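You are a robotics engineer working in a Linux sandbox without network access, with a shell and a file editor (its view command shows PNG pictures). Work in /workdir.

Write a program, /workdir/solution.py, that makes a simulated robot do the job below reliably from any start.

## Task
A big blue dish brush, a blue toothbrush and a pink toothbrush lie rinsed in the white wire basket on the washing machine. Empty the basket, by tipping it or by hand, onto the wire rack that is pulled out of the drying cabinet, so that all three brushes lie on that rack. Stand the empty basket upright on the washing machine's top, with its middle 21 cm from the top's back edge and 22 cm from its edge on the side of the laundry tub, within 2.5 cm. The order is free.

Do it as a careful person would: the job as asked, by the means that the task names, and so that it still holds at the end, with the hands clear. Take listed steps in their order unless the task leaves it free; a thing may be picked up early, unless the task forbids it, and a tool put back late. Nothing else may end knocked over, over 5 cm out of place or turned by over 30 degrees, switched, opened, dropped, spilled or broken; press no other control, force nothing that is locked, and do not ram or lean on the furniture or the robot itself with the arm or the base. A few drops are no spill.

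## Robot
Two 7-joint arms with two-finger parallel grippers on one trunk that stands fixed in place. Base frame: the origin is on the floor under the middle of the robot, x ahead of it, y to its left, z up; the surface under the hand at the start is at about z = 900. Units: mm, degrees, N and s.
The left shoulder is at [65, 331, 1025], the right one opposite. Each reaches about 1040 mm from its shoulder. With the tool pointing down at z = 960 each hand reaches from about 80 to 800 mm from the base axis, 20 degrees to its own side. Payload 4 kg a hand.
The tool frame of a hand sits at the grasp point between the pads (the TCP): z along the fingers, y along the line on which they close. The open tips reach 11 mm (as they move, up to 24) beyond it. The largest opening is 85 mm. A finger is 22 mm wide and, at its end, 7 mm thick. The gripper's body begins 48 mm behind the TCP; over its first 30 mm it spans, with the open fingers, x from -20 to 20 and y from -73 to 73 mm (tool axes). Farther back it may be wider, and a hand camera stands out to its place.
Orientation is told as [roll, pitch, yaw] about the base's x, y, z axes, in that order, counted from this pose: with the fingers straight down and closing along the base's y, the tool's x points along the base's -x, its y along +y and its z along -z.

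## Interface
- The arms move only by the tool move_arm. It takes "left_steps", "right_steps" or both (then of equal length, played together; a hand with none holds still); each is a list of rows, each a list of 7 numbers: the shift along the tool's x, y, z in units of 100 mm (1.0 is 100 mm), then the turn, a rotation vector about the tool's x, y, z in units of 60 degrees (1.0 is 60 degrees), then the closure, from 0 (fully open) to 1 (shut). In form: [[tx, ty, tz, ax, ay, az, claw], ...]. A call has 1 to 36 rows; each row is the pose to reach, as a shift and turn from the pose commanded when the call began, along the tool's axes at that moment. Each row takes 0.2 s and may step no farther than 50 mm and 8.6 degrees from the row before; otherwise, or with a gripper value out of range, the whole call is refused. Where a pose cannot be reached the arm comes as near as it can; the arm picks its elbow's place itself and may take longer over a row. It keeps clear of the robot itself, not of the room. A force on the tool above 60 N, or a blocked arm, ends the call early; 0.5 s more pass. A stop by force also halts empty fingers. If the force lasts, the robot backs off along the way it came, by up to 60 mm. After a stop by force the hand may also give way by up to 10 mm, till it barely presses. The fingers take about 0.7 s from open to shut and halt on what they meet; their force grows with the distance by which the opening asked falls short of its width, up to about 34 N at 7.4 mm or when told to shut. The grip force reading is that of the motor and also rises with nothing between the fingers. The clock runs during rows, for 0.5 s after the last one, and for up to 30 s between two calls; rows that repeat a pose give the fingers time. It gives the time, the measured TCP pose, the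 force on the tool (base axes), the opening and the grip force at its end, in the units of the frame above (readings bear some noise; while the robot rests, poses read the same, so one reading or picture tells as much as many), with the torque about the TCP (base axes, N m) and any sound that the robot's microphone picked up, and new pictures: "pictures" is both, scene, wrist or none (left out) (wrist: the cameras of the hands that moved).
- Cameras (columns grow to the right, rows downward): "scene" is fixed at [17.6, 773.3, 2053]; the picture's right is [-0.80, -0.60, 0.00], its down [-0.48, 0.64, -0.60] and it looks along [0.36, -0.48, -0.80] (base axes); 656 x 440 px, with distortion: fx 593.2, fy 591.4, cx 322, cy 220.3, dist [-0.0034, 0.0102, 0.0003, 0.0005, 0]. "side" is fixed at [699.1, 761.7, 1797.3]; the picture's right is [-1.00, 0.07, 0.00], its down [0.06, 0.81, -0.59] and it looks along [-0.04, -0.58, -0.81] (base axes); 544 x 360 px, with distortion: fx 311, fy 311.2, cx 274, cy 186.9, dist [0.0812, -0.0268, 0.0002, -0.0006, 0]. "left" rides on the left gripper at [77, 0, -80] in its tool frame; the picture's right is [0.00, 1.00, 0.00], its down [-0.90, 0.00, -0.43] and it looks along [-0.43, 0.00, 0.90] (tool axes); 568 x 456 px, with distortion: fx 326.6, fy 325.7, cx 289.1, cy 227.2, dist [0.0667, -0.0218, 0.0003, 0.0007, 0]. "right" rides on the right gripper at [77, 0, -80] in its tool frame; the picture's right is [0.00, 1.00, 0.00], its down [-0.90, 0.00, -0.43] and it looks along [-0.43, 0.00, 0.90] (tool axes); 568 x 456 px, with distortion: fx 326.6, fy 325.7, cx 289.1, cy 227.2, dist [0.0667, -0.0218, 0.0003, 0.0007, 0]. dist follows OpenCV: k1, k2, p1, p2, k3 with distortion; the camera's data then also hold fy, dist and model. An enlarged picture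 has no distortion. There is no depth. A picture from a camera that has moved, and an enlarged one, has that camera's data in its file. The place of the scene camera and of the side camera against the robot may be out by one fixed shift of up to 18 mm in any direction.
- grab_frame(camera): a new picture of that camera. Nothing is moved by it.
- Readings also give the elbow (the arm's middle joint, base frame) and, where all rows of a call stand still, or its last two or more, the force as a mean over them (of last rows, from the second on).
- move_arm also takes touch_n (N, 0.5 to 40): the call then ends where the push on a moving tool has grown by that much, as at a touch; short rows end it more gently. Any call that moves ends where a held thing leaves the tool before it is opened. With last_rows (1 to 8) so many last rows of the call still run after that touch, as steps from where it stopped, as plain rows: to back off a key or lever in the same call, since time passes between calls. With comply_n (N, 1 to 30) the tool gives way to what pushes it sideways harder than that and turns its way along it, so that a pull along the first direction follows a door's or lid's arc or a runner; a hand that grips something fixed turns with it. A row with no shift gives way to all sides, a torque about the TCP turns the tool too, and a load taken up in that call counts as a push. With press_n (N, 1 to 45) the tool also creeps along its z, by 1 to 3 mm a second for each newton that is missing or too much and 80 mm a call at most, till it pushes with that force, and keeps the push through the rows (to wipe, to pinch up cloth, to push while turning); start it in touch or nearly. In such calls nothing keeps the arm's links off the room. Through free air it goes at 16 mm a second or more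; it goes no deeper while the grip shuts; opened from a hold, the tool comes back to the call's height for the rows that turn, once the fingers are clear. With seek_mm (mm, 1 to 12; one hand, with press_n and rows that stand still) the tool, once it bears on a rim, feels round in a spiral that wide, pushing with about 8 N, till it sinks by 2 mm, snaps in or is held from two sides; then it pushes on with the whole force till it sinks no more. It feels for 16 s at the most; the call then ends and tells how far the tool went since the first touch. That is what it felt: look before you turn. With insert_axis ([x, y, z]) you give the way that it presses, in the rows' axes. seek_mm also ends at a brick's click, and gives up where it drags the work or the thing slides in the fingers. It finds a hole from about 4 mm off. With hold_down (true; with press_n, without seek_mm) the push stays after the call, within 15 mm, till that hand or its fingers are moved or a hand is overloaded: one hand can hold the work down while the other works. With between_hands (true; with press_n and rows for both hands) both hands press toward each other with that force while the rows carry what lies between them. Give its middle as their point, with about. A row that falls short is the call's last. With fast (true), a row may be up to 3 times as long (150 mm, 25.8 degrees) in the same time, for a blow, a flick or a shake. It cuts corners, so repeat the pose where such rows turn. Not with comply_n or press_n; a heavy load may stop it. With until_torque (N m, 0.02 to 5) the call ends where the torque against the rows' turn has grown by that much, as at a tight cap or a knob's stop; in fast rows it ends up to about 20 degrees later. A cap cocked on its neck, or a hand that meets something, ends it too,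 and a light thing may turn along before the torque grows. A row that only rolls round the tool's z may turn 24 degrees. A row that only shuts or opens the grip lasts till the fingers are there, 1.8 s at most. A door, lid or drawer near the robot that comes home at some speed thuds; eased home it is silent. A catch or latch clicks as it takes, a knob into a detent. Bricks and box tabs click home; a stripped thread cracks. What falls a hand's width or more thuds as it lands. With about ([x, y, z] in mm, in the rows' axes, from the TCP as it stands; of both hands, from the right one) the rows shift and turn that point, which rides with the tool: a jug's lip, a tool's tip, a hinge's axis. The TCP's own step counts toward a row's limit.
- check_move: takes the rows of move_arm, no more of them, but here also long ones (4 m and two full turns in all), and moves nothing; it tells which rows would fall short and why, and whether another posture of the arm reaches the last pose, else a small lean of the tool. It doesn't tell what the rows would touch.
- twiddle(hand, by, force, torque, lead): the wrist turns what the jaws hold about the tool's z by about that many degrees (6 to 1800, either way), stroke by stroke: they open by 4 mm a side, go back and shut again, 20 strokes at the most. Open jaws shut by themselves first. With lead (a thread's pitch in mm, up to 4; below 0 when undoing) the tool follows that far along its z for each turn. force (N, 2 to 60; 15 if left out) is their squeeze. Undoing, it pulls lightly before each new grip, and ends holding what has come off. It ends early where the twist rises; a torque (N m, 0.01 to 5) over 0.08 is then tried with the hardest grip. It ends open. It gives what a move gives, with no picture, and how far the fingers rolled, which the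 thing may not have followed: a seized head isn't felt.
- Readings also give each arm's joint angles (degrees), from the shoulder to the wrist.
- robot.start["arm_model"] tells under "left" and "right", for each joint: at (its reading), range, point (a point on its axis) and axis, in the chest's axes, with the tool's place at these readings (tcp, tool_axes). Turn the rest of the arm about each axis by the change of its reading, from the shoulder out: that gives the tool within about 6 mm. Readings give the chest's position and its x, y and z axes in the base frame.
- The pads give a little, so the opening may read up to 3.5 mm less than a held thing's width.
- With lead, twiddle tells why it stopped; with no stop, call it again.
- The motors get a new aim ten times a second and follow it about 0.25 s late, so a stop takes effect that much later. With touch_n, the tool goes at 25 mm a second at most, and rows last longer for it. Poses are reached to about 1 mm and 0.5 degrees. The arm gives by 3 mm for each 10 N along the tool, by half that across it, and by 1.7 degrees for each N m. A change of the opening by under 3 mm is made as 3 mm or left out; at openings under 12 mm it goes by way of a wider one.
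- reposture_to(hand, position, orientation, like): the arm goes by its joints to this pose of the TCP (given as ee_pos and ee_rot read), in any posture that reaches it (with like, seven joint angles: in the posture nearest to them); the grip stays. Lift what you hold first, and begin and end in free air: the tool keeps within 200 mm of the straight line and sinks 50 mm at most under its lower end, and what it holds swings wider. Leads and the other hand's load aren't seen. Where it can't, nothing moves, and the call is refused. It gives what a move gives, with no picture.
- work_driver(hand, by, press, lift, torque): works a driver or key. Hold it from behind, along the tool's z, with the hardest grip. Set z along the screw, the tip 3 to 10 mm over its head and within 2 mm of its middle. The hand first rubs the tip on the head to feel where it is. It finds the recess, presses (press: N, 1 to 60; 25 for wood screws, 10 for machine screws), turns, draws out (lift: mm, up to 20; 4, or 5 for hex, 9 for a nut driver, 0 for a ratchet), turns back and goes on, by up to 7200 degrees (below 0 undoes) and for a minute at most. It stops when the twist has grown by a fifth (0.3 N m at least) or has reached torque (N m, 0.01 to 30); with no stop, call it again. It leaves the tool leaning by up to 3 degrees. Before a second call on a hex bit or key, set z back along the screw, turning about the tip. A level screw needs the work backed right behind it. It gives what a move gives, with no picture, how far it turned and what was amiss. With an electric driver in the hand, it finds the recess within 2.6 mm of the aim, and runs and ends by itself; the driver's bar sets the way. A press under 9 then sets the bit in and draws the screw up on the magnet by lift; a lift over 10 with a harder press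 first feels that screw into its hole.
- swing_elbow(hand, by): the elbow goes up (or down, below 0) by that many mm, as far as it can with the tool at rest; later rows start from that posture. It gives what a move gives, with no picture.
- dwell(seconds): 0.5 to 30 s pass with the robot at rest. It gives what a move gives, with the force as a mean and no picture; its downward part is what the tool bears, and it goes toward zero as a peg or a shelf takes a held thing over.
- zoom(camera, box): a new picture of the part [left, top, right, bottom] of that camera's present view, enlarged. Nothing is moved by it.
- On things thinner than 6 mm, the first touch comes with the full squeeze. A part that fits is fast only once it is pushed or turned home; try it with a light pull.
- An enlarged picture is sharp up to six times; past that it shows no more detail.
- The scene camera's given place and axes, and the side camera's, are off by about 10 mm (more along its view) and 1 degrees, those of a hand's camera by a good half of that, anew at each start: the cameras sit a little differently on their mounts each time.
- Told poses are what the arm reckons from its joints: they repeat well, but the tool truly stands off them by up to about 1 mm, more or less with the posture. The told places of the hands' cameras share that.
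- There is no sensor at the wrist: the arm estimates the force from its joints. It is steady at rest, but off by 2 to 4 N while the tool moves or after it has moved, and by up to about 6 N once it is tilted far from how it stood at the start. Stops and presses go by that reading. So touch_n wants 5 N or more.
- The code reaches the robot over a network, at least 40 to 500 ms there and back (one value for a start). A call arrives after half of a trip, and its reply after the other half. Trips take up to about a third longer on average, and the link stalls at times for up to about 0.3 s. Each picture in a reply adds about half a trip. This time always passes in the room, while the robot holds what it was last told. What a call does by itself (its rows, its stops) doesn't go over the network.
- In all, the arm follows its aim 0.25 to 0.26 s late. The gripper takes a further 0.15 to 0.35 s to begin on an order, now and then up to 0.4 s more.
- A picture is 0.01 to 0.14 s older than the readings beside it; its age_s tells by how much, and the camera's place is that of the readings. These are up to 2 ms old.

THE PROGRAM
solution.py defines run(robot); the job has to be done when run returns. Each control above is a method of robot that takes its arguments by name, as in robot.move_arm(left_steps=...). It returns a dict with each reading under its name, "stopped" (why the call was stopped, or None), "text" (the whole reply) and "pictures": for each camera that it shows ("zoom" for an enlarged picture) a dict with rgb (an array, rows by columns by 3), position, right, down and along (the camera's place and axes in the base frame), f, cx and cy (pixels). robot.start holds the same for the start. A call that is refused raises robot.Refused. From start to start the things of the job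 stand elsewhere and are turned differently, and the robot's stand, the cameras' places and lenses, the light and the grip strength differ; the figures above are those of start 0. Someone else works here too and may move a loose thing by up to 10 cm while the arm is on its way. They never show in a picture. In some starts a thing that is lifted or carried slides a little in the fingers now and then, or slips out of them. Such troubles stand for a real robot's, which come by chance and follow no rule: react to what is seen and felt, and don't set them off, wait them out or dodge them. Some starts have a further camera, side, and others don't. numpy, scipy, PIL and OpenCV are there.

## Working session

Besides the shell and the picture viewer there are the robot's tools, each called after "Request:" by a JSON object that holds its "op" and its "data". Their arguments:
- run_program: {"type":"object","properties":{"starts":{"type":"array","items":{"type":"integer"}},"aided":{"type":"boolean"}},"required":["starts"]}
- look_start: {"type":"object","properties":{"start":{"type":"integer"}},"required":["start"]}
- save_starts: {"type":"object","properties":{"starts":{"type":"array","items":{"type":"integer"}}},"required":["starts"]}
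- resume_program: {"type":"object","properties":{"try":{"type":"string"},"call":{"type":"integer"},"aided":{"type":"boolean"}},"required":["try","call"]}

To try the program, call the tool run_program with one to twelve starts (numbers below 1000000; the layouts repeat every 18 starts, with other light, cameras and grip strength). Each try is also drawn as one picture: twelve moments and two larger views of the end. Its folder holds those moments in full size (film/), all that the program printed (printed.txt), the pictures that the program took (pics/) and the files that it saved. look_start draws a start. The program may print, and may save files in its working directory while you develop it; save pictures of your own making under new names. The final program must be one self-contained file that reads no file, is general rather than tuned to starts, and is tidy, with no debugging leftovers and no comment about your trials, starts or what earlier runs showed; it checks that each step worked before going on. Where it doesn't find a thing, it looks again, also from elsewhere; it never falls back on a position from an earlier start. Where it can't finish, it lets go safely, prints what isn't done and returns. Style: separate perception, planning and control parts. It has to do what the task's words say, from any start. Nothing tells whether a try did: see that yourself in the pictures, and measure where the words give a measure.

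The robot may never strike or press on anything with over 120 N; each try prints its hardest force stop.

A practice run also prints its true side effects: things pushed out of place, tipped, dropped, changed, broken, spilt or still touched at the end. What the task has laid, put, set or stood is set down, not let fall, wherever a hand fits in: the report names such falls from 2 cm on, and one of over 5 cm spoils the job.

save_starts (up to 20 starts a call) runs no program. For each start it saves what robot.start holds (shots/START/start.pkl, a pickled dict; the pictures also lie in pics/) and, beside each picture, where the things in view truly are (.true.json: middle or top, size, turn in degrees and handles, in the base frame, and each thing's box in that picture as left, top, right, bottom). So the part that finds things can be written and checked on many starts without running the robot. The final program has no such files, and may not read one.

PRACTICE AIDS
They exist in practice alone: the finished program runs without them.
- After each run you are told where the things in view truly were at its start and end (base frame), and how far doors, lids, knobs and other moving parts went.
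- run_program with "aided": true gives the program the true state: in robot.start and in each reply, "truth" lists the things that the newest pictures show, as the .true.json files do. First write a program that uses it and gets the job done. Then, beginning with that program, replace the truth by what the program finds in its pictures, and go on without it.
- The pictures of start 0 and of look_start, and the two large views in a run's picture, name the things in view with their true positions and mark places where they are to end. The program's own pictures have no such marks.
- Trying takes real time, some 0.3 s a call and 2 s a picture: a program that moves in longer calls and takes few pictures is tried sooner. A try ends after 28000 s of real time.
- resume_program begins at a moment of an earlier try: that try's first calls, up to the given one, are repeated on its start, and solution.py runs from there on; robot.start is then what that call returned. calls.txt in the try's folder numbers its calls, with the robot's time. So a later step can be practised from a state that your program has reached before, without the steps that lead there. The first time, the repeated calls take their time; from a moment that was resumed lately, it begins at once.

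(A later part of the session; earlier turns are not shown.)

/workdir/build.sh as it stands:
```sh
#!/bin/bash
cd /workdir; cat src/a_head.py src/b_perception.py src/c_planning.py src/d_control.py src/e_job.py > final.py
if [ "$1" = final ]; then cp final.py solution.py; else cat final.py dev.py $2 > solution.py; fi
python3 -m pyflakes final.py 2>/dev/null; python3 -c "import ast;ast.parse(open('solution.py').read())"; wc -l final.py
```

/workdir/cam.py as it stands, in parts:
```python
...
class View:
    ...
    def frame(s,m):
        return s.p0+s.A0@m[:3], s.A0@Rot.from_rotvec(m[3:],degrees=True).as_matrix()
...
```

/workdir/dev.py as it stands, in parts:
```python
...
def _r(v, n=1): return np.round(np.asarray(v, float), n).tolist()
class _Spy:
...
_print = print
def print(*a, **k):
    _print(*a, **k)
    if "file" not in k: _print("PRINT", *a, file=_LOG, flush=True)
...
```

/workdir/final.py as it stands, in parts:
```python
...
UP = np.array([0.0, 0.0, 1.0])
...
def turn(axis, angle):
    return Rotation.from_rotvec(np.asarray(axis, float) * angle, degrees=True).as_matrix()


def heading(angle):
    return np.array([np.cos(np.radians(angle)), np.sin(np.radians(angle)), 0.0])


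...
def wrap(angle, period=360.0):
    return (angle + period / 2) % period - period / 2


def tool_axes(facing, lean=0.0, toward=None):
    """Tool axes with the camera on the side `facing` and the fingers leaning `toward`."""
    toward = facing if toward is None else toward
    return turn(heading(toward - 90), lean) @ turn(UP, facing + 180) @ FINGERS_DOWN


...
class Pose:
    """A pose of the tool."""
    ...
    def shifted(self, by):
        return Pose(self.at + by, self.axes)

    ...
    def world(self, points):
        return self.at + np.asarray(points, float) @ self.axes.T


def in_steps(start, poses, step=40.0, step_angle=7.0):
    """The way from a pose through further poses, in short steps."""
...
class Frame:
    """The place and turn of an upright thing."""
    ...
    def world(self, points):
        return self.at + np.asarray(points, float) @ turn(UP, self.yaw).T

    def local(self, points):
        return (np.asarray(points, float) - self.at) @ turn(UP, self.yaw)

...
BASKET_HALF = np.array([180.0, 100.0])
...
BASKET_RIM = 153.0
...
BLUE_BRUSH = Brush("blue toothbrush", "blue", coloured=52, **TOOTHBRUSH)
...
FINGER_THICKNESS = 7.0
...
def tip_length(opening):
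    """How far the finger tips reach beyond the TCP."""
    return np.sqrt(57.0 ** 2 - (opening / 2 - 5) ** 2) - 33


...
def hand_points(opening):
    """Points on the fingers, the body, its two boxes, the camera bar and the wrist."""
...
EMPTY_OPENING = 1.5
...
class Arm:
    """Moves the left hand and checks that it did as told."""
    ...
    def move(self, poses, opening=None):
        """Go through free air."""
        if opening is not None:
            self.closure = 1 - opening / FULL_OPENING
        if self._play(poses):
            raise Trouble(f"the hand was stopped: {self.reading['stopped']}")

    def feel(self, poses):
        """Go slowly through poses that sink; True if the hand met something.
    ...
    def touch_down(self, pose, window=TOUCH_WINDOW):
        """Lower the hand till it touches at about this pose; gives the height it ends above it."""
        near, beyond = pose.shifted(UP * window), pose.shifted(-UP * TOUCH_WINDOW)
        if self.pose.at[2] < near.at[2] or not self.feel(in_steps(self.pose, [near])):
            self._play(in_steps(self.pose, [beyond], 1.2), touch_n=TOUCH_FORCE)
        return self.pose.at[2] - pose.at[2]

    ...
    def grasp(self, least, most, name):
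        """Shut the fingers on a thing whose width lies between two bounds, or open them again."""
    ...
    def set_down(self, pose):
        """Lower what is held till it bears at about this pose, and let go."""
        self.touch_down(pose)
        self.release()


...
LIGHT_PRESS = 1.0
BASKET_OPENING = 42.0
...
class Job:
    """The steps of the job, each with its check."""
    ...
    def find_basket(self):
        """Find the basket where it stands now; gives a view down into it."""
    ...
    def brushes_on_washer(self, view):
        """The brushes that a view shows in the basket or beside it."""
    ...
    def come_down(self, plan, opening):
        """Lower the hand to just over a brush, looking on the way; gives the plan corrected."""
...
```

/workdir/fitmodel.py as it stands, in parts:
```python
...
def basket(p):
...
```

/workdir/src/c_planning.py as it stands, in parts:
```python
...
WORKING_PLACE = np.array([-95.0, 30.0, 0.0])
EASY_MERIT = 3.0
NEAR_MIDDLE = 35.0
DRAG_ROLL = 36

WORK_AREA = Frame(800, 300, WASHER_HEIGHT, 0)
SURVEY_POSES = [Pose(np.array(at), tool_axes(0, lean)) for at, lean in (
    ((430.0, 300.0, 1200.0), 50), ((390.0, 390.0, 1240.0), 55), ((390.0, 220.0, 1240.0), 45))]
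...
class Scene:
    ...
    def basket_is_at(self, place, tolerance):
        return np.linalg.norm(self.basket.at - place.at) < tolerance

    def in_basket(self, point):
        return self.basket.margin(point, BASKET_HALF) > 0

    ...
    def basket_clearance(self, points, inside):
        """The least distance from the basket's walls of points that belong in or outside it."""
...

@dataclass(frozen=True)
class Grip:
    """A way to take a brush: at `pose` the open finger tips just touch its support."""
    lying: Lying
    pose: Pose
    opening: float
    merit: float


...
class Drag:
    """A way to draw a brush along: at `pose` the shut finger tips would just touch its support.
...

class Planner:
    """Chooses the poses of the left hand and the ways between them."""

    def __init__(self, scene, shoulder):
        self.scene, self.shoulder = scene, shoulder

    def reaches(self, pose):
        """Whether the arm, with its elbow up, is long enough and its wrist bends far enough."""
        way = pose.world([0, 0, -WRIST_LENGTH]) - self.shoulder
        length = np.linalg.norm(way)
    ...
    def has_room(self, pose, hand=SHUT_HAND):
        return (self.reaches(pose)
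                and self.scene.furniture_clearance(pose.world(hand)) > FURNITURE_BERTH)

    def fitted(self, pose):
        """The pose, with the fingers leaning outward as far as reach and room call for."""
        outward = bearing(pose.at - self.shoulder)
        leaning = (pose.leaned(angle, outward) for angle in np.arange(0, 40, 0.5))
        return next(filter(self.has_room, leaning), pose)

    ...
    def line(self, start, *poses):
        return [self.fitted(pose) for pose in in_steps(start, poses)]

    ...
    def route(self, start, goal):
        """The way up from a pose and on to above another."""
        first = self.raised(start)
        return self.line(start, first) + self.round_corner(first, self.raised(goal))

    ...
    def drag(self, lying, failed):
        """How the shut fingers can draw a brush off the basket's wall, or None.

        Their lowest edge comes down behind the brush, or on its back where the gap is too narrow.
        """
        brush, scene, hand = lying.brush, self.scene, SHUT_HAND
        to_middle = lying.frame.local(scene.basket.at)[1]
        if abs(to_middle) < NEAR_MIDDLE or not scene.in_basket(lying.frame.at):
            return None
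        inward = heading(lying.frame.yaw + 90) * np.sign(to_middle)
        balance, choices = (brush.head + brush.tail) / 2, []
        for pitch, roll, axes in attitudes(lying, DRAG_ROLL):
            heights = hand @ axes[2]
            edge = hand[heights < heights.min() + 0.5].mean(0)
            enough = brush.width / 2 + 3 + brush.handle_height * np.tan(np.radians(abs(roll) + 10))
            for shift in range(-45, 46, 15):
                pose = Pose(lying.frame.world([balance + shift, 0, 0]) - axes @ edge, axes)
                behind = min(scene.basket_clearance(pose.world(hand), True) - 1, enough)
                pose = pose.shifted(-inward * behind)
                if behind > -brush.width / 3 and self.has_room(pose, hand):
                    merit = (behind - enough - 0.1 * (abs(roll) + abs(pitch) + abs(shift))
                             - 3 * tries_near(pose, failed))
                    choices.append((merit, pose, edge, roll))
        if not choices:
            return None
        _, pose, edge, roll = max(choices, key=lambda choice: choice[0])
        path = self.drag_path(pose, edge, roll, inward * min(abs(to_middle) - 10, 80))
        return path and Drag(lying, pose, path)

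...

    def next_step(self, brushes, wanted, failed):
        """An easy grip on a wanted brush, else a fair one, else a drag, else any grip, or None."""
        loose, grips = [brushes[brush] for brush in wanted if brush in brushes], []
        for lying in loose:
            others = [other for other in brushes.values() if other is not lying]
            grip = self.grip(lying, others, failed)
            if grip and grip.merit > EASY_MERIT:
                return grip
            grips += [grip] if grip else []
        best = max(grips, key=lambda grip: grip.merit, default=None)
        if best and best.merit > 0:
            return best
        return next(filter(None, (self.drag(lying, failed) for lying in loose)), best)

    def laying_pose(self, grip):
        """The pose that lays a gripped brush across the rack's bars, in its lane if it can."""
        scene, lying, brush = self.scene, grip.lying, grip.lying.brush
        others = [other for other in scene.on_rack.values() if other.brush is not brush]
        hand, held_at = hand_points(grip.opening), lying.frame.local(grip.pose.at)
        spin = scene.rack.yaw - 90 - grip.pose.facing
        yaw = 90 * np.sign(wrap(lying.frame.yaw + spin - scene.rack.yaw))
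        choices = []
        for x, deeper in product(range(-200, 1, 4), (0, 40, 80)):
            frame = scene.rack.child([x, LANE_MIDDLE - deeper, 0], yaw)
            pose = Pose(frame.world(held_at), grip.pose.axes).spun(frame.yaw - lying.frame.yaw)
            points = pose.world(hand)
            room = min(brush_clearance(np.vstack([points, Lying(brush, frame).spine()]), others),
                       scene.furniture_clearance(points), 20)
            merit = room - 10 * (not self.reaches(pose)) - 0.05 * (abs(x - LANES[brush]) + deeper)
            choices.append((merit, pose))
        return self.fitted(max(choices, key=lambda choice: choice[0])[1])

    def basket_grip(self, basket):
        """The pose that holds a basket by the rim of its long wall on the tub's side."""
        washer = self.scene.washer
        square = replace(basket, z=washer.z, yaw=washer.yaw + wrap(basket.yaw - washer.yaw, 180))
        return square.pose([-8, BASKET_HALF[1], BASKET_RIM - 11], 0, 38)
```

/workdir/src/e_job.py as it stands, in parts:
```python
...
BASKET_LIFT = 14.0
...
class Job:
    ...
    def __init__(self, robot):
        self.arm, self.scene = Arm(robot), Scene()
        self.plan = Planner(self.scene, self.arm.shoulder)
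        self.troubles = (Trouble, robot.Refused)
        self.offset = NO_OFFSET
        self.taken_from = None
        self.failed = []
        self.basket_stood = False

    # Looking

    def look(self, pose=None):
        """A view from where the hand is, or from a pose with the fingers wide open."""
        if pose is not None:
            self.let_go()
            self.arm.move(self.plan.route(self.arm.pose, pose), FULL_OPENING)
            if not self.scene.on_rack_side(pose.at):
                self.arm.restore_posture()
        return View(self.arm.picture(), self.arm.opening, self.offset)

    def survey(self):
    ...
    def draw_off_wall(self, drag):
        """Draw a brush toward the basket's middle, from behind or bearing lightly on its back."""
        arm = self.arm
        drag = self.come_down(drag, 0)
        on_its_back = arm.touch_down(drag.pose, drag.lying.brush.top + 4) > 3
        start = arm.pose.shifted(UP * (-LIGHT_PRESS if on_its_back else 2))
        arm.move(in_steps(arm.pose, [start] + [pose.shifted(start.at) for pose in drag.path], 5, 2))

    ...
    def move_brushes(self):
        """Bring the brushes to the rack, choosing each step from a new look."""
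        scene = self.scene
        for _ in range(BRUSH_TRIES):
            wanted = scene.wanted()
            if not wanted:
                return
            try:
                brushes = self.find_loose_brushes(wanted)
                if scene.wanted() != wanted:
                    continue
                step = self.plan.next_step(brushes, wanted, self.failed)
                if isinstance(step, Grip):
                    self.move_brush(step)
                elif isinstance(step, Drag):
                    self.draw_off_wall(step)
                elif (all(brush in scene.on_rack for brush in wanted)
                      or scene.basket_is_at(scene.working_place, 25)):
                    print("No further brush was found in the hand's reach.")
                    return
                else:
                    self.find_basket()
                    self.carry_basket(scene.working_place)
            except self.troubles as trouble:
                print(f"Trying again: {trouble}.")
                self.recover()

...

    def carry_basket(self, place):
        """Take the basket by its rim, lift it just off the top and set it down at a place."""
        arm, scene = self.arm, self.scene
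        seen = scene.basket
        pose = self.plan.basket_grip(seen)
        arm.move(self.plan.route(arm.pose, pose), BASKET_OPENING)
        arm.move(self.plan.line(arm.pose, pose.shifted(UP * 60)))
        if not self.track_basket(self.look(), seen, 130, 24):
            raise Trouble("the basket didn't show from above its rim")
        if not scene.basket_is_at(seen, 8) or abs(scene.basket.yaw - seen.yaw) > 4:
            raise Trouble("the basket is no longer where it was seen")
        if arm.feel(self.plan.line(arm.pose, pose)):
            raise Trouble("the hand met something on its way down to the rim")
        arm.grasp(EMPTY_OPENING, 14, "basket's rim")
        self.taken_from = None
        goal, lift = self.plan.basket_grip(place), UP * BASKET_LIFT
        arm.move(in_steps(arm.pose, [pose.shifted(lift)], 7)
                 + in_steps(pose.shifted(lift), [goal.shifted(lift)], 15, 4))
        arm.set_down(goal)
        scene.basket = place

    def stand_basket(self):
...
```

```bash
cd /workdir && cat > x9.py <<'EOF'

Arm.shoulder = np.array([65.4, 330.9, 1024.9])
TRIALS = [(0, 30, 6.0, 35), (11, 27, 0.0, 35), (11, 27, -2.0, 20)]   # opening, roll, edge inward of the brush's axis, place
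def run(robot):
    robot = _Spy(robot)
    job = Job(robot); sc = job.scene; arm = job.arm
    sc.washer, sc.rack, sc.basket = Frame(774.2, 249.8, 850, 0.2), Frame(420, -335, 901.5, 0), Frame(678.3, 279.9, 850, 0.2)
    job.offset = np.array([-1.7, 4.8, 3.6, 0.1, 0.4, -0.2]); ims = []
    def state(tag):
        view = job.find_basket(); ly = job.brushes_on_washer(view)[BLUE_BRUSH]
        T = [(t["name"][:9], t.get("middle"), t.get("turn")) for t in _VIEWS[-1]["truth"] if "brush" in t["name"] or "basket" in t["name"]]
        _print(tag, "seen", _r(sc.basket.local(ly.frame.at)), round(ly.frame.yaw, 1), _r(ly.frame.at), _r(sc.basket.at), T); return ly
    ly = state("start")
    for opening, roll, inward, place in TRIALS:
        facing = ly.frame.yaw
        axes = turn(heading(facing), -roll) @ tool_axes(facing, 0)
        assert axes[1, 2] < 0
        edge = np.array([0, (-opening / 2 if opening else FINGER_THICKNESS) * np.sign(axes[1, 1]), tip_length(opening)])
        pose = Pose(ly.frame.world([place, inward, 0]) - axes @ edge, axes)
        _print("clearance", round(sc.basket_clearance(pose.world(hand_points(opening)), True), 1))
        d = job.come_down(Drag(ly, pose, []), opening)
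        _print("shift", _r(d.pose.at - pose.at), "opening", arm.opening)
        above = arm.touch_down(d.pose, 16); _print("above", round(above, 1), arm.reading["left_ft_force"], _r(arm.pose.at - d.pose.at))
        ims.append(robot._r.grab_frame(camera="left")["pictures"]["left"]["rgb"])
        start = arm.pose.shifted(-UP * LIGHT_PRESS)
        arm.move(in_steps(arm.pose, [start, start.shifted(np.array([0, 22.0, 0]))], 3, 2)); _print(arm.reading["left_ft_force"])
        ims.append(robot._r.grab_frame(camera="left")["pictures"]["left"]["rgb"])
        ly = state(f"after {opening} {roll} {inward}")
        cv2.imwrite("m.png", np.hstack(ims)[:, :, ::-1])
        if sc.basket.local(ly.frame.at)[1] > -86: break
EOF
./build.sh dev x9.py; python3 -c "
import pickle;V=pickle.load(open('/workdir/runs/031_start39/views.pkl','rb'));print(V[25]['truth'])" | cut -c1-1500
```

```text
1367 final.py
[{'name': 'dish brush', 'centre': [249.0, -264.0, 920.0], 'size': [250.0, 50.0, 39.0], 'yaw': -90.0, 'tilt': 0, 'foot_top_z': [900.0, 939.0], 'handles': [[248.0, -199.0, 913.0]]}, {'name': 'top of the middle drying rack', 'top': [420.0, -335.0, 900.0], 'size': [440.0, 460.0], 'yaw': -90.0}, {'name': 'toothbrush', 'centre': [321.0, -296.0, 908.0], 'size': [190.0, 15.0, 17.0], 'yaw': -89.0, 'tilt': 0, 'foot_top_z': [900.0, 917.0], 'handles': [[321.0, -258.0, 904.0]]}, {'name': 'toothbrush', 'centre': [683.0, 186.0, 864.0], 'size': [190.0, 15.0, 17.0], 'yaw': -1.0, 'tilt': 11, 'foot_top_z': [855.0, 874.0], 'handles': [[645.0, 188.0, 860.0]]}, {'name': 'freezer basket', 'centre': [677.0, 278.0, 935.0], 'size': [206.0, 392.0, 170.0], 'yaw': -90.0, 'tilt': 0, 'foot_top_z': [850.0, 1020.0]}, {'name': 'washing machine top', 'top': [775.0, 250.0, 850.0], 'size': [580.0, 530.0], 'yaw': -90.0},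 {'name': 'laundry tablet', 'centre': [907.0, 209.0, 1389.0], 'size': [40.0, 40.0, 18.0], 'yaw': -78.0, 'tilt': 0, 'foot_top_z': [1380.0, 1398.0]}, {'name': 'washing machine program dial', 'centre': [486.0, 255.0, 776.0], 'handles': [[484.0, 255.0, 776.0]], 'moves': 'turns', 'axis': [1.0, 0.0, 0.0], 'pivot': [496.0, 255.0, 776.0], 'now': 0.0, 'shut_open': [0.0, 315.0]}, {'name': 'laundry tablet', 'centre': [899.0, 123.0, 1389.0], 'size': [40.0, 40.0, 18.0], 'yaw': -85.0, 'tilt': 0, 'foot_top_z': [1380.0, 1398.0]}, {'name': 'washing machine soap drawer', 'centre': [577.0, 435.0, 770.0], 'handles': 
```

Request:
{"op": "resume_program", "data": {"try": "031_start39", "call": 99, "aided": true}}

```text
start 39: the program crashed; ended at 355 s after 35 calls; force stops 0; side effects: none; picture: runs/032_start39/film.png
truly, at the start (base frame, mm): dish brush middle [688.0, 208.0, 876.0], turned 0.0 degrees; top of the middle drying rack top [420.0, -335.0, 900.0], turned -90.0 degrees; toothbrush middle [658.0, 143.0, 864.0], turned 0.0 degrees; toothbrush middle [728.0, 168.0, 864.0], turned 0.0 degrees; freezer basket middle [688.0, 173.0, 935.0], turned -90.0 degrees; washing machine top top [775.0, 250.0, 850.0], turned -90.0 degrees; middle drying rack middle [420.0, -335.0, 896.0], slid to 360.0 (shut 0.0, open 360.0); washing machine program dial middle [486.0, 255.0, 776.0], turned to 0.0 degrees (shut 0.0, open 315.0); washing machine start button middle [494.0, -5.0, 760.0], slid to -0.0 (shut 0.0, open 2.0); washing machine power button middle [494.0, 100.0, 760.0], slid to -0.0 (shut 0.0, open 2.0)
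truly, at the end (base frame, mm): dish brush middle [249.0, -264.0, 920.0], turned -90.0 degrees; top of the middle drying rack top [420.0, -335.0, 900.0], turned -90.0 degrees; toothbrush middle [321.0, -296.0, 908.0], turned -89.0 degrees; toothbrush middle [683.0, 178.0, 864.0], turned 0.0 degrees; freezer basket middle [678.0, 269.0, 935.0], turned -90.0 degrees; washing machine top top [775.0, 250.0, 850.0], turned -90.0 degrees; washing machine program dial middle [486.0, 255.0, 776.0], turned to 0.0 degrees (shut 0.0, open 315.0); washing machine soap drawer middle [577.0, 435.0, 770.0], slid to 0.0 (shut 0.0, open 200.0); laundry tablet middle [907.0, 209.0, 1389.0], turned -78.0 degrees; laundry tablet middle [899.0, 123.0, 1389.0], turned -85.0 degrees
truly, parts that move: middle drying rack slides from 0 (shut) to 360 (open) mm: 360 at the start, 360 to 360 on the way, 360 at the end; washing machine program dial turns from 0 (shut) to 315 (open) degrees: 0 at the start, 0 to 0 on the way, 0 at the end; washing machine start button slides from 0 (shut) to 2 (open) mm: -0 at the start, -0 to -0 on the way, -0 at the end; washing machine power button slides from 0 (shut) to 2 (open) mm: -0 at the start, -0 to -0 on the way, -0 at the end; drying cabinet door turns from 0 (shut) to 86 (open) degrees: 86 at the start, 86 to 86 on the way, 86 at the end; washing machine soap drawer slides from 0 (shut) to 200 (open) mm: 0 at the start, 0 to 0 on the way, 0 at the end
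start seen [-27.0, -92.2, 6.0] 1.0 [651.5, 187.2, 856.0] [678.2, 279.5, 850.0] [('dish brus', None, None), ('toothbrus', None, None), ('toothbrus', None, None), ('freezer b', None, None)]
clearance -1.5
shift [-0.0, 0.2, 0.0] opening 0.0
above 3.9 [0.5, -0.2, 2.8] [0.3, 1.1, 3.9]
[-0.1, -1.9, 0.4]
after 0 30 6.0 seen [-27.4, -92.9, 6.0] 1.0 [651.5, 183.8, 856.0] [678.5, 276.9, 850.0] [('dish brus', None, None), ('toothbrus', None, None), ('toothbrus', None, None), ('freezer b', None, None)]
clearance -2.8
shift [0.0, 0.0, 0.0] opening 10.8
above 7.7 [0.1, -0.4, 2.0] [0.3, 0.3, 7.7]
[-0.1, -3.2, 1.5]
after 11 27 0.0 seen [-27.4, -92.3, 6.0] 1.2 [651.5, 180.1, 856.0] [678.5, 272.6, 850.0] [('dish brus', None, None), ('toothbrus', None, None), ('toothbrus', None, None), ('freezer b', None, None)]
clearance -4.4
Traceback (most recent call last):
  File "solution.py", line 1432, in run
    d = job.come_down(Drag(ly, pose, []), opening)
  File "solution.py", line 1214, in come_down
    raise Trouble(f"the hand met something on its way down to the {name}")
<run_path>.Trouble: the hand met something on its way down to the blue toothbrush
```

```bash
cd /workdir && sed -i 's/^TRIALS = .*/TRIALS = [(0, 32, 6.5, 116), (16, 32, 1.0, 116)]/; s/t.get("middle"), t.get("turn"))/t.get("centre"), t.get("yaw"), t.get("tilt"), t.get("handles"))/; s/if "brush" in t\["name"\] or "basket" in t\["name"\]\]/if ("brush" in t["name"] or "basket" in t["name"]) and t["centre"][1] > 0]/; s/arm.touch_down(d.pose, 16)/arm.touch_down(d.pose, 22)/; s/\[0, 22.0, 0\]/[0, 30.0, 0]/' x9.py && ./build.sh dev x9.py
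```

```text
1367 final.py
```

Request:
{"op": "resume_program", "data": {"try": "031_start39", "call": 99, "aided": true}}

```text
start 39: the program ran to its end; ended at 333 s after 28 calls; force stops 0; side effects: none; picture: runs/033_start39/film.png
truly, at the start (base frame, mm): dish brush middle [688.0, 208.0, 876.0], turned 0.0 degrees; top of the middle drying rack top [420.0, -335.0, 900.0], turned -90.0 degrees; toothbrush middle [658.0, 143.0, 864.0], turned 0.0 degrees; toothbrush middle [728.0, 168.0, 864.0], turned 0.0 degrees; freezer basket middle [688.0, 173.0, 935.0], turned -90.0 degrees; washing machine top top [775.0, 250.0, 850.0], turned -90.0 degrees; middle drying rack middle [420.0, -335.0, 896.0], slid to 360.0 (shut 0.0, open 360.0); washing machine program dial middle [486.0, 255.0, 776.0], turned to 0.0 degrees (shut 0.0, open 315.0); washing machine start button middle [494.0, -5.0, 760.0], slid to -0.0 (shut 0.0, open 2.0); washing machine power button middle [494.0, 100.0, 760.0], slid to -0.0 (shut 0.0, open 2.0)
truly, at the end (base frame, mm): dish brush middle [249.0, -264.0, 920.0], turned -90.0 degrees; top of the middle drying rack top [420.0, -335.0, 900.0], turned -90.0 degrees; toothbrush middle [321.0, -296.0, 908.0], turned -89.0 degrees; toothbrush middle [693.0, 186.0, 864.0], turned -1.0 degrees; freezer basket middle [691.0, 278.0, 935.0], turned -90.0 degrees; washing machine top top [775.0, 250.0, 850.0], turned -90.0 degrees; laundry tablet middle [907.0, 209.0, 1389.0], turned -78.0 degrees; laundry tablet middle [899.0, 123.0, 1389.0], turned -85.0 degrees; washing machine program dial middle [486.0, 255.0, 776.0], turned to 0.0 degrees (shut 0.0, open 315.0); washing machine soap drawer middle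 [577.0, 435.0, 770.0], slid to 0.0 (shut 0.0, open 200.0)
truly, parts that move: middle drying rack slides from 0 (shut) to 360 (open) mm: 360 at the start, 360 to 360 on the way, 360 at the end; washing machine program dial turns from 0 (shut) to 315 (open) degrees: 0 at the start, 0 to 0 on the way, 0 at the end; washing machine start button slides from 0 (shut) to 2 (open) mm: -0 at the start, -0 to -0 on the way, -0 at the end; washing machine power button slides from 0 (shut) to 2 (open) mm: -0 at the start, -0 to -0 on the way, -0 at the end; washing machine soap drawer slides from 0 (shut) to 200 (open) mm: 0 at the start, 0 to 0 on the way, 0 at the end
start seen [-27.0, -92.5, 6.0] 0.7 [651.4, 187.0, 856.0] [678.1, 279.6, 850.0] [('toothbrus', [683.0, 186.0, 864.0], -1.0, 11, [[645.0, 188.0, 860.0]]), ('freezer b', [677.0, 278.0, 935.0], -90.0, 0, None)]
clearance -10.1
shift [0.0, 0.0, 0.0] opening 0.0
above 13.4 [0.0, 0.1, 0.2] [-0.5, 0.1, 13.4]
[-0.1, -2.4, -0.9]
after 0 32 6.5 seen [-29.4, -91.6, 6.0] 0.4 [657.0, 187.5, 856.0] [685.8, 279.3, 850.0] [('toothbrus', [688.0, 186.0, 864.0], -1.0, 11, [[650.0, 188.0, 860.0]]), ('freezer b', [685.0, 278.0, 935.0], -90.0, 0, None)]
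clearance -8.1
shift [0.0, 0.0, 0.0] opening 16.5
above 15.4 [0.8, -0.9, 1.9] [0.2, 0.7, 15.4]
[0.3, -3.0, 0.9]
after 16 32 1.0 seen [-30.1, -91.6, 6.0] 1.1 [662.0, 187.2, 856.0] [691.8, 278.9, 850.0] [('toothbrus', [693.0, 186.0, 864.0], -1.0, 11, [[655.0, 188.0, 860.0]]), ('freezer b', [691.0, 278.0, 935.0], -90.0, 0, None)]
```

View /workdir/runs/033_start39/m.png

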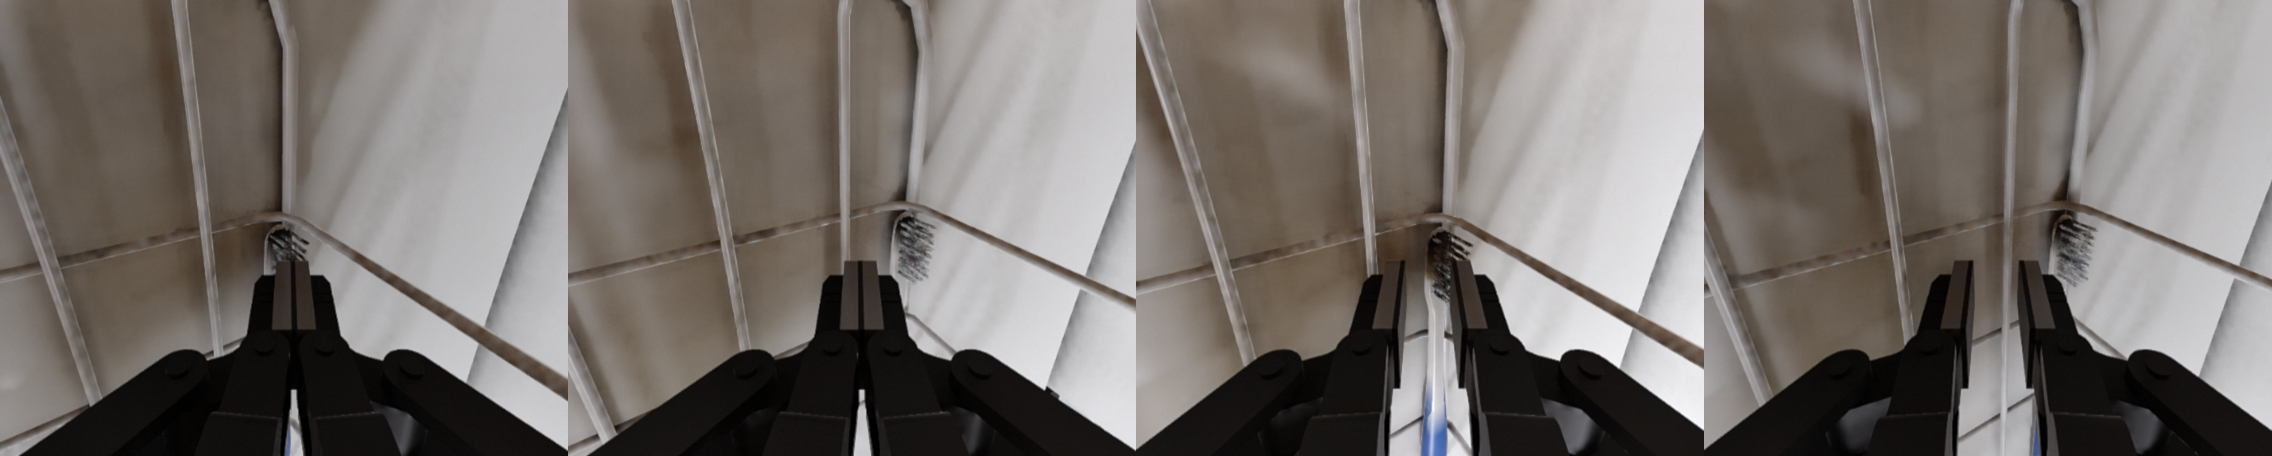

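```bash
cd /workdir; cut -c1-200 runs/033_start39/dev.txt
```

```text
1 move 2  t 267.8 [618.4, 279.8, 1149.9] [-0.1, 24.8, -179.8] w 85.1 F [1.2, 0.3, 0.3] q [-6.0, 17.0, -18.0, 73.0, 11.0, 66.0, -13.0] 
2 picture 0
    find_outline B [678.1, 279.6, 852.5] 0.2 s0.92 v0.87 [-1.7, 4.8, 3.6, 0.1, 0.4, -0.2] (1.5s)
    find_brushes blue [651.4, 187.0, 856.0] 0.7 (1.0s)
3 move 7  t 274.3 [767.1, 201.5, 1110.2] [35.8, 17.2, -178.6] w 0.0 F [0.6, -2.2, -1.1] q [-12.0, 52.0, -29.0, 30.0, -12.0, 83.0, 0.0] 
4 move 3 T t 277.6 [767.9, 201.7, 1050.0] [34.4, 11.9, -179.2] w 0.0 F [0.2, -1.6, 0.1] q [-10.0, 56.0, -27.0, 30.0, -11.0, 84.0, -0.0] 
5 picture 1
    sideways_error 0.0 (0.0s)
6 move 3 T t 283.7 [766.5, 201.4, 935.4] [32.7, 4.1, -179.4] w 0.0 F [1.1, -1.9, 1.6] q [-9.0, 64.0, -25.0, 31.0, -10.0, 82.0, 0.0] 
7 picture 2
    sideways_error 0.0 (0.0s)
8 move 1  t 285.3 [768.3, 202.4, 925.9] [32.0, 0.2, -179.2] w 0.0 F [-0.2, -0.4, 2.3] q [-6.0, 70.0, -24.0, 19.0, -10.0, 91.0, -3.0] 
9 move 1 T t 287.1 [766.0, 201.2, 901.2] [32.1, -0.2, -179.3] w 0.0 F [1.1, -1.4, -1.4] q [-7.0, 70.0, -24.0, 24.0, -10.0, 87.0, -2.0] 
10 move 25 T t 290.2 [766.8, 201.6, 893.3] [32.1, -0.2, -179.3] w 0.0 F [0.0, 0.1, 0.2] q [-7.0, 71.0, -24.0, 24.0, -10.0, 86.0, -1.0] stopped in row 11 (left hand): the force on the tool changed
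11 move 11  t 293.9 [767.7, 230.8, 892.2] [32.1, -0.2, -179.3] w 0.0 F [-0.1, -2.4, -0.9] q [-9.0, 71.0, -24.0, 22.0, -10.0, 88.0, 1.0] 
12 move 12  t 298.5 [618.7, 277.6, 1149.3] [0.0, 24.9, -179.9] w 85.1 F [0.2, 0.3, -0.1] q [-3.0, 17.0, -15.0, 73.0, 9.0, 66.0, -12.0] 
13 picture 3
    find_outline B [685.8, 279.3, 851.6] 0.3 s0.93 v0.86 [-1.7, 4.8, 3.6, 0.1, 0.4, -0.2] (1.7s)
    find_brushes blue [657.0, 187.5, 856.0] 0.4 (1.2s)
14 move 7  t 306.1 [771.4, 209.6, 1110.5] [35.3, 18.7, -179.1] w 16.5 F [1.2, -1.2, -0.8] q [-12.0, 51.0, -26.0, 30.0, -15.0, 82.0, 3.0] 
15 move 3 T t 310.2 [773.8, 209.4, 1051.0] [34.5, 13.3, -179.3] w 16.5 F [1.6, -0.3, 0.0] q [-10.0, 56.0, -24.0, 30.0, -14.0, 83.0, 2.0] 
16 picture 4
    sideways_error 0.0 (0.0s)
17 move 4 T t 316.5 [772.2, 208.3, 926.6] [32.6, 5.0, -179.7] w 16.5 F [1.0, -1.5, 0.1] q [-9.0, 65.0, -22.0, 30.0, -13.0, 81.0, 2.0] 
18 picture 5
    sideways_error 0.0 (0.0s)
19 move 1  t 319.1 [773.0, 209.0, 916.2] [32.4, -0.1, -179.5] w 16.5 F [0.9, -1.3, -0.6] q [-6.0, 73.0, -21.0, 13.0, -12.0, 94.0, -2.0] 
20 move 1 T t 321.5 [773.4, 208.2, 895.1] [31.9, 0.0, -179.6] w 16.5 F [0.2, -1.0, -0.3] q [-6.0, 73.0, -21.0, 18.0, -12.0, 90.0, -1.0] 
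21 move 26 T t 324.6 [773.0, 209.4, 887.4] [32.1, 0.1, -179.7] w 16.5 F [0.8, -0.9, 1.9] q [-7.0, 72.0, -21.0, 20.0, -12.0, 88.0, 0.0] stopped in row 11 (left hand): the force on the tool changed
22 move 11  t 328.2 [773.0, 239.4, 885.8] [32.0, 0.1, -179.6] w 16.5 F [0.3, -3.0, 0.9] q [-9.0, 74.0, -21.0, 18.0, -12.0, 91.0, 2.0] 
23 move 12  t 332.1 [626.3, 279.6, 1150.4] [0.1, 25.1, -180.0] w 85.1 F [1.3, -0.3, -0.4] q [-2.0, 18.0, -12.0, 72.0, 8.0, 66.0, -10.0] 
24 picture 6
    find_outline B [691.8, 278.9, 851.5] 0.2 s0.94 v0.86 [-1.7, 4.8, 3.6, 0.1, 0.4, -0.2] (1.5s)
    find_brushes blue [662.0, 187.2, 856.0] 1.1 (1.0s)
```

```bash
cd /workdir
cat > x10.py <<'EOF'

Arm.shoulder = np.array([65.4, 330.9, 1024.9])
def run(robot):
    robot = _Spy(robot)
    job = Job(robot); sc = job.scene; arm = job.arm
    sc.washer, sc.rack, sc.basket = Frame(774.2, 249.8, 850, 0.2), Frame(420, -335, 901.5, 0), Frame(678.3, 279.9, 850, 0.2)
    job.offset = np.array([-1.7, 4.8, 3.6, 0.1, 0.4, -0.2]); ims = []
    def truth(tag):
        out = robot._r.grab_frame(camera="scene")
        T = [(t["name"][:5], t.get("centre"), t.get("yaw"), t.get("tilt")) for t in out["truth"] if ("brush" in t["name"] or "basket" in t["name"]) and t["centre"][1] > 0]
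        _print(tag, T, arm.reading["left_ft_force"], arm.opening, arm.reading["left_joint angles"]); return out["pictures"]["scene"]["rgb"]
    pose = job.plan.basket_grip(sc.basket)
    arm.move(job.plan.route(arm.pose, pose), BASKET_OPENING); arm.move(job.plan.line(arm.pose, pose.shifted(UP * 60)))
    arm.feel(job.plan.line(arm.pose, pose)); arm.grasp(EMPTY_OPENING, 14, "rim")
    def tipped(a):
        pivot = sc.basket.world([0, 103, 0]); R = turn(heading(sc.basket.yaw), -a)
        return Pose(pivot + R @ (pose.at - pivot) + UP * 3, R @ pose.axes)
    last = 0
    for a in (8, 14, 18, 21, 24, 27, 30, 33, 36, 39, 42):
        arm.move([tipped(b) for b in np.arange(last + 1, a + 1, 1.0)[::-2][::-1]]); last = a
        im = truth(a)
        if a in (24, 33, 42): ims.append(im)
    arm.move([tipped(b) for b in np.arange(last - 4, -1, -2.0)] + [tipped(0)])
    arm.set_down(pose); truth("end")
    cv2.imwrite("m.png", np.hstack(ims)[:, :, ::-1])
EOF
./build.sh dev x10.py
```

```text
1367 final.py
```

Request:
{"op": "resume_program", "data": {"try": "031_start39", "call": 99, "aided": true}}

```text
start 39: the program ran to its end; ended at 310 s after 30 calls; force stops 0; side effects: none; picture: runs/034_start39/film.png
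truly, at the start (base frame, mm): dish brush middle [688.0, 208.0, 876.0], turned 0.0 degrees; top of the middle drying rack top [420.0, -335.0, 900.0], turned -90.0 degrees; toothbrush middle [658.0, 143.0, 864.0], turned 0.0 degrees; toothbrush middle [728.0, 168.0, 864.0], turned 0.0 degrees; freezer basket middle [688.0, 173.0, 935.0], turned -90.0 degrees; washing machine top top [775.0, 250.0, 850.0], turned -90.0 degrees; middle drying rack middle [420.0, -335.0, 896.0], slid to 360.0 (shut 0.0, open 360.0); washing machine program dial middle [486.0, 255.0, 776.0], turned to 0.0 degrees (shut 0.0, open 315.0); washing machine start button middle [494.0, -5.0, 760.0], slid to -0.0 (shut 0.0, open 2.0); washing machine power button middle [494.0, 100.0, 760.0], slid to -0.0 (shut 0.0, open 2.0)
truly, at the end (base frame, mm): dish brush middle [249.0, -264.0, 920.0], turned -90.0 degrees; top of the middle drying rack top [420.0, -335.0, 900.0], turned -90.0 degrees; toothbrush middle [321.0, -296.0, 908.0], turned -89.0 degrees; toothbrush middle [682.0, 371.0, 864.0], turned 1.0 degrees; freezer basket middle [679.0, 279.0, 935.0], turned -90.0 degrees; washing machine top top [775.0, 250.0, 850.0], turned -90.0 degrees; washing machine soap drawer middle [577.0, 435.0, 770.0], slid to 0.0 (shut 0.0, open 200.0); washing machine program dial middle [486.0, 255.0, 776.0], turned to 0.0 degrees (shut 0.0, open 315.0)
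truly, parts that move: middle drying rack slides from 0 (shut) to 360 (open) mm: 360 at the start, 360 to 360 on the way, 360 at the end; washing machine program dial turns from 0 (shut) to 315 (open) degrees: 0 at the start, 0 to 0 on the way, 0 at the end; washing machine start button slides from 0 (shut) to 2 (open) mm: -0 at the start, -0 to -0 on the way, -0 at the end; washing machine power button slides from 0 (shut) to 2 (open) mm: -0 at the start, -0 to -0 on the way, -0 at the end; washing machine soap drawer slides from 0 (shut) to 200 (open) mm: 0 at the start, 0 to 0 on the way, 0 at the end
8 [('tooth', [686.0, 197.0, 887.0], -1.0, 7), ('freez', [679.0, 292.0, 947.0], -90.0, 7)] [2.0, -1.4, -3.2] 4.0 [-33.2, 26.9, -28.2, 99.3, -1.3, 19.9, 10.0]
14 [('tooth', [684.0, 237.0, 902.0], 11.0, 14), ('freez', [678.0, 303.0, 959.0], -90.0, 13)] [2.2, 0.0, -4.4] 4.0 [-44.1, 30.9, -37.7, 97.3, -6.5, 22.6, 16.7]
18 [('tooth', [680.0, 378.0, 871.0], 1.0, 16), ('freez', [678.0, 310.0, 965.0], -90.0, 17)] [3.5, -0.3, 1.8] 4.0 [-49.7, 34.0, -43.1, 96.5, -6.2, 23.6, 17.4]
21 [('tooth', [681.0, 378.0, 871.0], 1.0, 20), ('freez', [678.0, 316.0, 969.0], -90.0, 20)] [2.1, -0.6, 1.6] 4.0 [-53.3, 36.9, -46.2, 95.0, -7.9, 25.5, 19.6]
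24 [('tooth', [682.0, 379.0, 870.0], 1.0, 22), ('freez', [679.0, 322.0, 970.0], -90.0, 23)] [2.7, -0.6, 0.6] 4.0 [-55.9, 39.3, -48.4, 94.4, -9.0, 26.2, 21.5]
27 [('tooth', [681.0, 380.0, 871.0], 1.0, 26), ('freez', [679.0, 329.0, 975.0], -89.0, 26)] [2.0, 0.3, 1.1] 4.0 [-58.5, 41.8, -50.4, 93.4, -10.4, 27.5, 22.7]
30 [('tooth', [681.0, 381.0, 870.0], 1.0, 28), ('freez', [678.0, 335.0, 976.0], -90.0, 29)] [1.7, -0.8, 0.5] 4.0 [-59.9, 44.3, -51.5, 91.6, -10.8, 29.9, 24.0]
33 [('tooth', [681.0, 381.0, 870.0], 1.0, 32), ('freez', [678.0, 341.0, 979.0], -90.0, 32)] [0.7, -1.1, 0.6] 4.0 [-62.2, 47.4, -53.5, 90.8, -12.0, 30.8, 25.8]
36 [('tooth', [681.0, 383.0, 870.0], 1.0, 34), ('freez', [678.0, 348.0, 980.0], -90.0, 35)] [1.8, 0.0, 0.9] 4.0 [-63.4, 49.6, -54.3, 89.5, -12.6, 32.6, 26.5]
39 [('tooth', [682.0, 383.0, 871.0], 1.0, 37), ('freez', [679.0, 354.0, 983.0], -90.0, 38)] [1.6, -1.2, 1.0] 4.0 [-64.9, 52.3, -55.5, 88.4, -13.5, 33.8, 27.6]
42 [('tooth', [680.0, 384.0, 871.0], 1.0, 41), ('freez', [678.0, 361.0, 984.0], -89.0, 41)] [1.4, -0.1, 0.7] 4.0 [-66.0, 54.9, -56.1, 87.0, -14.4, 35.9, 28.1]
end [('tooth', [682.0, 371.0, 864.0], 1.0, 0), ('freez', [679.0, 279.0, 935.0], -90.0, 0)] [1.3, -0.4, 0.5] 42.0 [-20.0, 24.1, -17.2, 101.1, 7.5, 17.9, -0.3]
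```

```bash
cd /workdir && python3 - <<'EOF'
p='src/c_planning.py'; s=open(p).read()
s=s.replace('''DRAG_ROLL = 36
''','''DRAG_ROLL = 36
FRUITLESS_TRIES = 3
TIP_ANGLES = (7, 14, 21, 14, 7, 0)
''')
s=s.replace('''class Planner:
''','''@dataclass(frozen=True)
class Tip:
    """A way to tip the basket for a moment by its rim, so that the brushes slide a little."""
    path: list


class Planner:
''')
s=s.replace("if behind > -brush.width / 3 and self.has_room(pose, hand):","if behind > 0 and self.has_room(pose, hand):")
a=s.index('    def next_step(self'); b=s.index('    def laying_pose(')
s=s[:a]+'''    def tip(self, lying):
        """How to tip the basket over the foot of its long wall across from a brush."""
        basket = self.squared(self.scene.basket)
        grip, side = self.basket_grip(basket), np.sign(basket.local(lying.frame.at)[1])
        foot = basket.world([0, -side * BASKET_HALF[1], 0])
        turns = [turn(heading(basket.yaw), side * angle) for angle in TIP_ANGLES]
        return Tip([Pose(foot + by @ (grip.at - foot) + UP * 4, by @ grip.axes) for by in turns])

    def finger_step(self, loose, brushes, failed):
        """An easy grip on a loose brush, else a fair one, else a drag, else any grip, or None."""
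        grips = []
        for lying in loose:
            grip = self.grip(lying, [other for other in brushes if other is not lying], failed)
            if grip and grip.merit > EASY_MERIT:
                return grip
            grips += [grip] if grip else []
        best = max(grips, key=lambda grip: grip.merit, default=None)
        if best and best.merit > 0:
            return best
        return next(filter(None, (self.drag(lying, failed) for lying in loose)), best)

    def next_step(self, brushes, wanted, failed):
        """A step of the fingers at a wanted brush; where none helps, a tip of the basket, or None."""
        scene, loose = self.scene, [brushes[brush] for brush in wanted if brush in brushes]
        inside = [lying for lying in loose if scene.in_basket(lying.frame.at)]
        stuck = inside and len(failed) >= FRUITLESS_TRIES
        step = None if stuck else self.finger_step(loose, brushes.values(), failed)
        if not step and inside and scene.basket_is_at(scene.working_place, WORKING_TOLERANCE):
            return self.tip(inside[0])
        return step

'''+s[b:]
a=s.index('    def basket_grip(')
s=s[:a]+'''    def squared(self, basket):
        """A basket's frame on the washer's top, counted so that its y points to the tub's side."""
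        washer = self.scene.washer
        return replace(basket, z=washer.z, yaw=washer.yaw + wrap(basket.yaw - washer.yaw, 180))

    def basket_grip(self, basket):
        """The pose that holds a basket by the rim of its long wall on the tub's side."""
        return self.squared(basket).pose([-8, BASKET_HALF[1], BASKET_RIM - 11], 0, 38)
'''
s=s.replace('''EASY_MERIT = 3.0
''','''WORKING_TOLERANCE = 25.0
EASY_MERIT = 3.0
''')
open(p,'w').write(s)

p='src/e_job.py'; s=open(p).read()
s=s.replace('''                    self.draw_off_wall(step)
''','''                    self.draw_off_wall(step)
                elif isinstance(step, Tip):
                    self.tip_basket(step)
''')
s=s.replace("scene.basket_is_at(scene.working_place, 25)","scene.basket_is_at(scene.working_place, WORKING_TOLERANCE)")
s=s.replace('''    def carry_basket(self, place):
        """Take the basket by its rim, lift it just off the top and set it down at a place."""
''','''    def take_basket(self):
        """Shut the fingers on the basket's rim; gives the pose of that grip."""
''')
s=s.replace('''        self.taken_from = None
        goal, lift = self.plan.basket_grip(place), UP * BASKET_LIFT
''','''        self.taken_from = None
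        return pose

    def tip_basket(self, tip):
        """Tip the basket and stand it upright again where it was."""
        pose = self.take_basket()
        self.arm.move([pose.shifted(UP * 4), *tip.path])
        self.arm.set_down(pose)
        self.failed.clear()

    def carry_basket(self, place):
        """Lift the basket just off the top and set it down at a place."""
        arm, pose = self.arm, self.take_basket()
        goal, lift = self.plan.basket_grip(place), UP * BASKET_LIFT
''')
s=s.replace('''        arm.set_down(goal)
        scene.basket = place
''','''        arm.set_down(goal)
        self.scene.basket = place
''')
open(p,'w').write(s)
EOF
cat > x10.py <<'EOF'

Arm.shoulder = np.array([65.4, 330.9, 1024.9])
def run(robot):
    global TIP_ANGLES
    robot = _Spy(robot)
    job = Job(robot); sc = job.scene; arm = job.arm
    sc.washer, sc.rack, sc.basket = Frame(774.2, 249.8, 850, 0.2), Frame(420, -335, 901.5, 0), Frame(678.3, 279.9, 850, 0.2)
    job.offset = np.array([-1.7, 4.8, 3.6, 0.1, 0.4, -0.2])
    def state(tag):
        ly = job.brushes_on_washer(job.find_basket())[BLUE_BRUSH]
        T = [(t.get("centre"), t.get("yaw"), t.get("tilt")) for t in _VIEWS[-1]["truth"] if ("brush" in t["name"] or "basket" in t["name"]) and t["centre"][1] > 0]
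        _print(tag, _r(sc.basket.local(ly.frame.at)), round(ly.frame.yaw), T); return ly
    ly = state("start")
    for TIP_ANGLES in [(6, 12, 18, 12, 6, 0), (7, 14, 21, 14, 7, 0), (7, 14, 21, 14, 7, 0), (7, 14, 21, 21, 14, 7, 0), (7, 14, 21, 14, 7, 0), (7, 14, 21, 21, 14, 7, 0), (7, 14, 21, 14, 7, 0), (7, 14, 19, 19, 14, 7, 0)]:
        job.tip_basket(job.plan.tip(ly)); ly = state(TIP_ANGLES)
EOF
./build.sh dev x10.py
```

```text
1410 final.py
```

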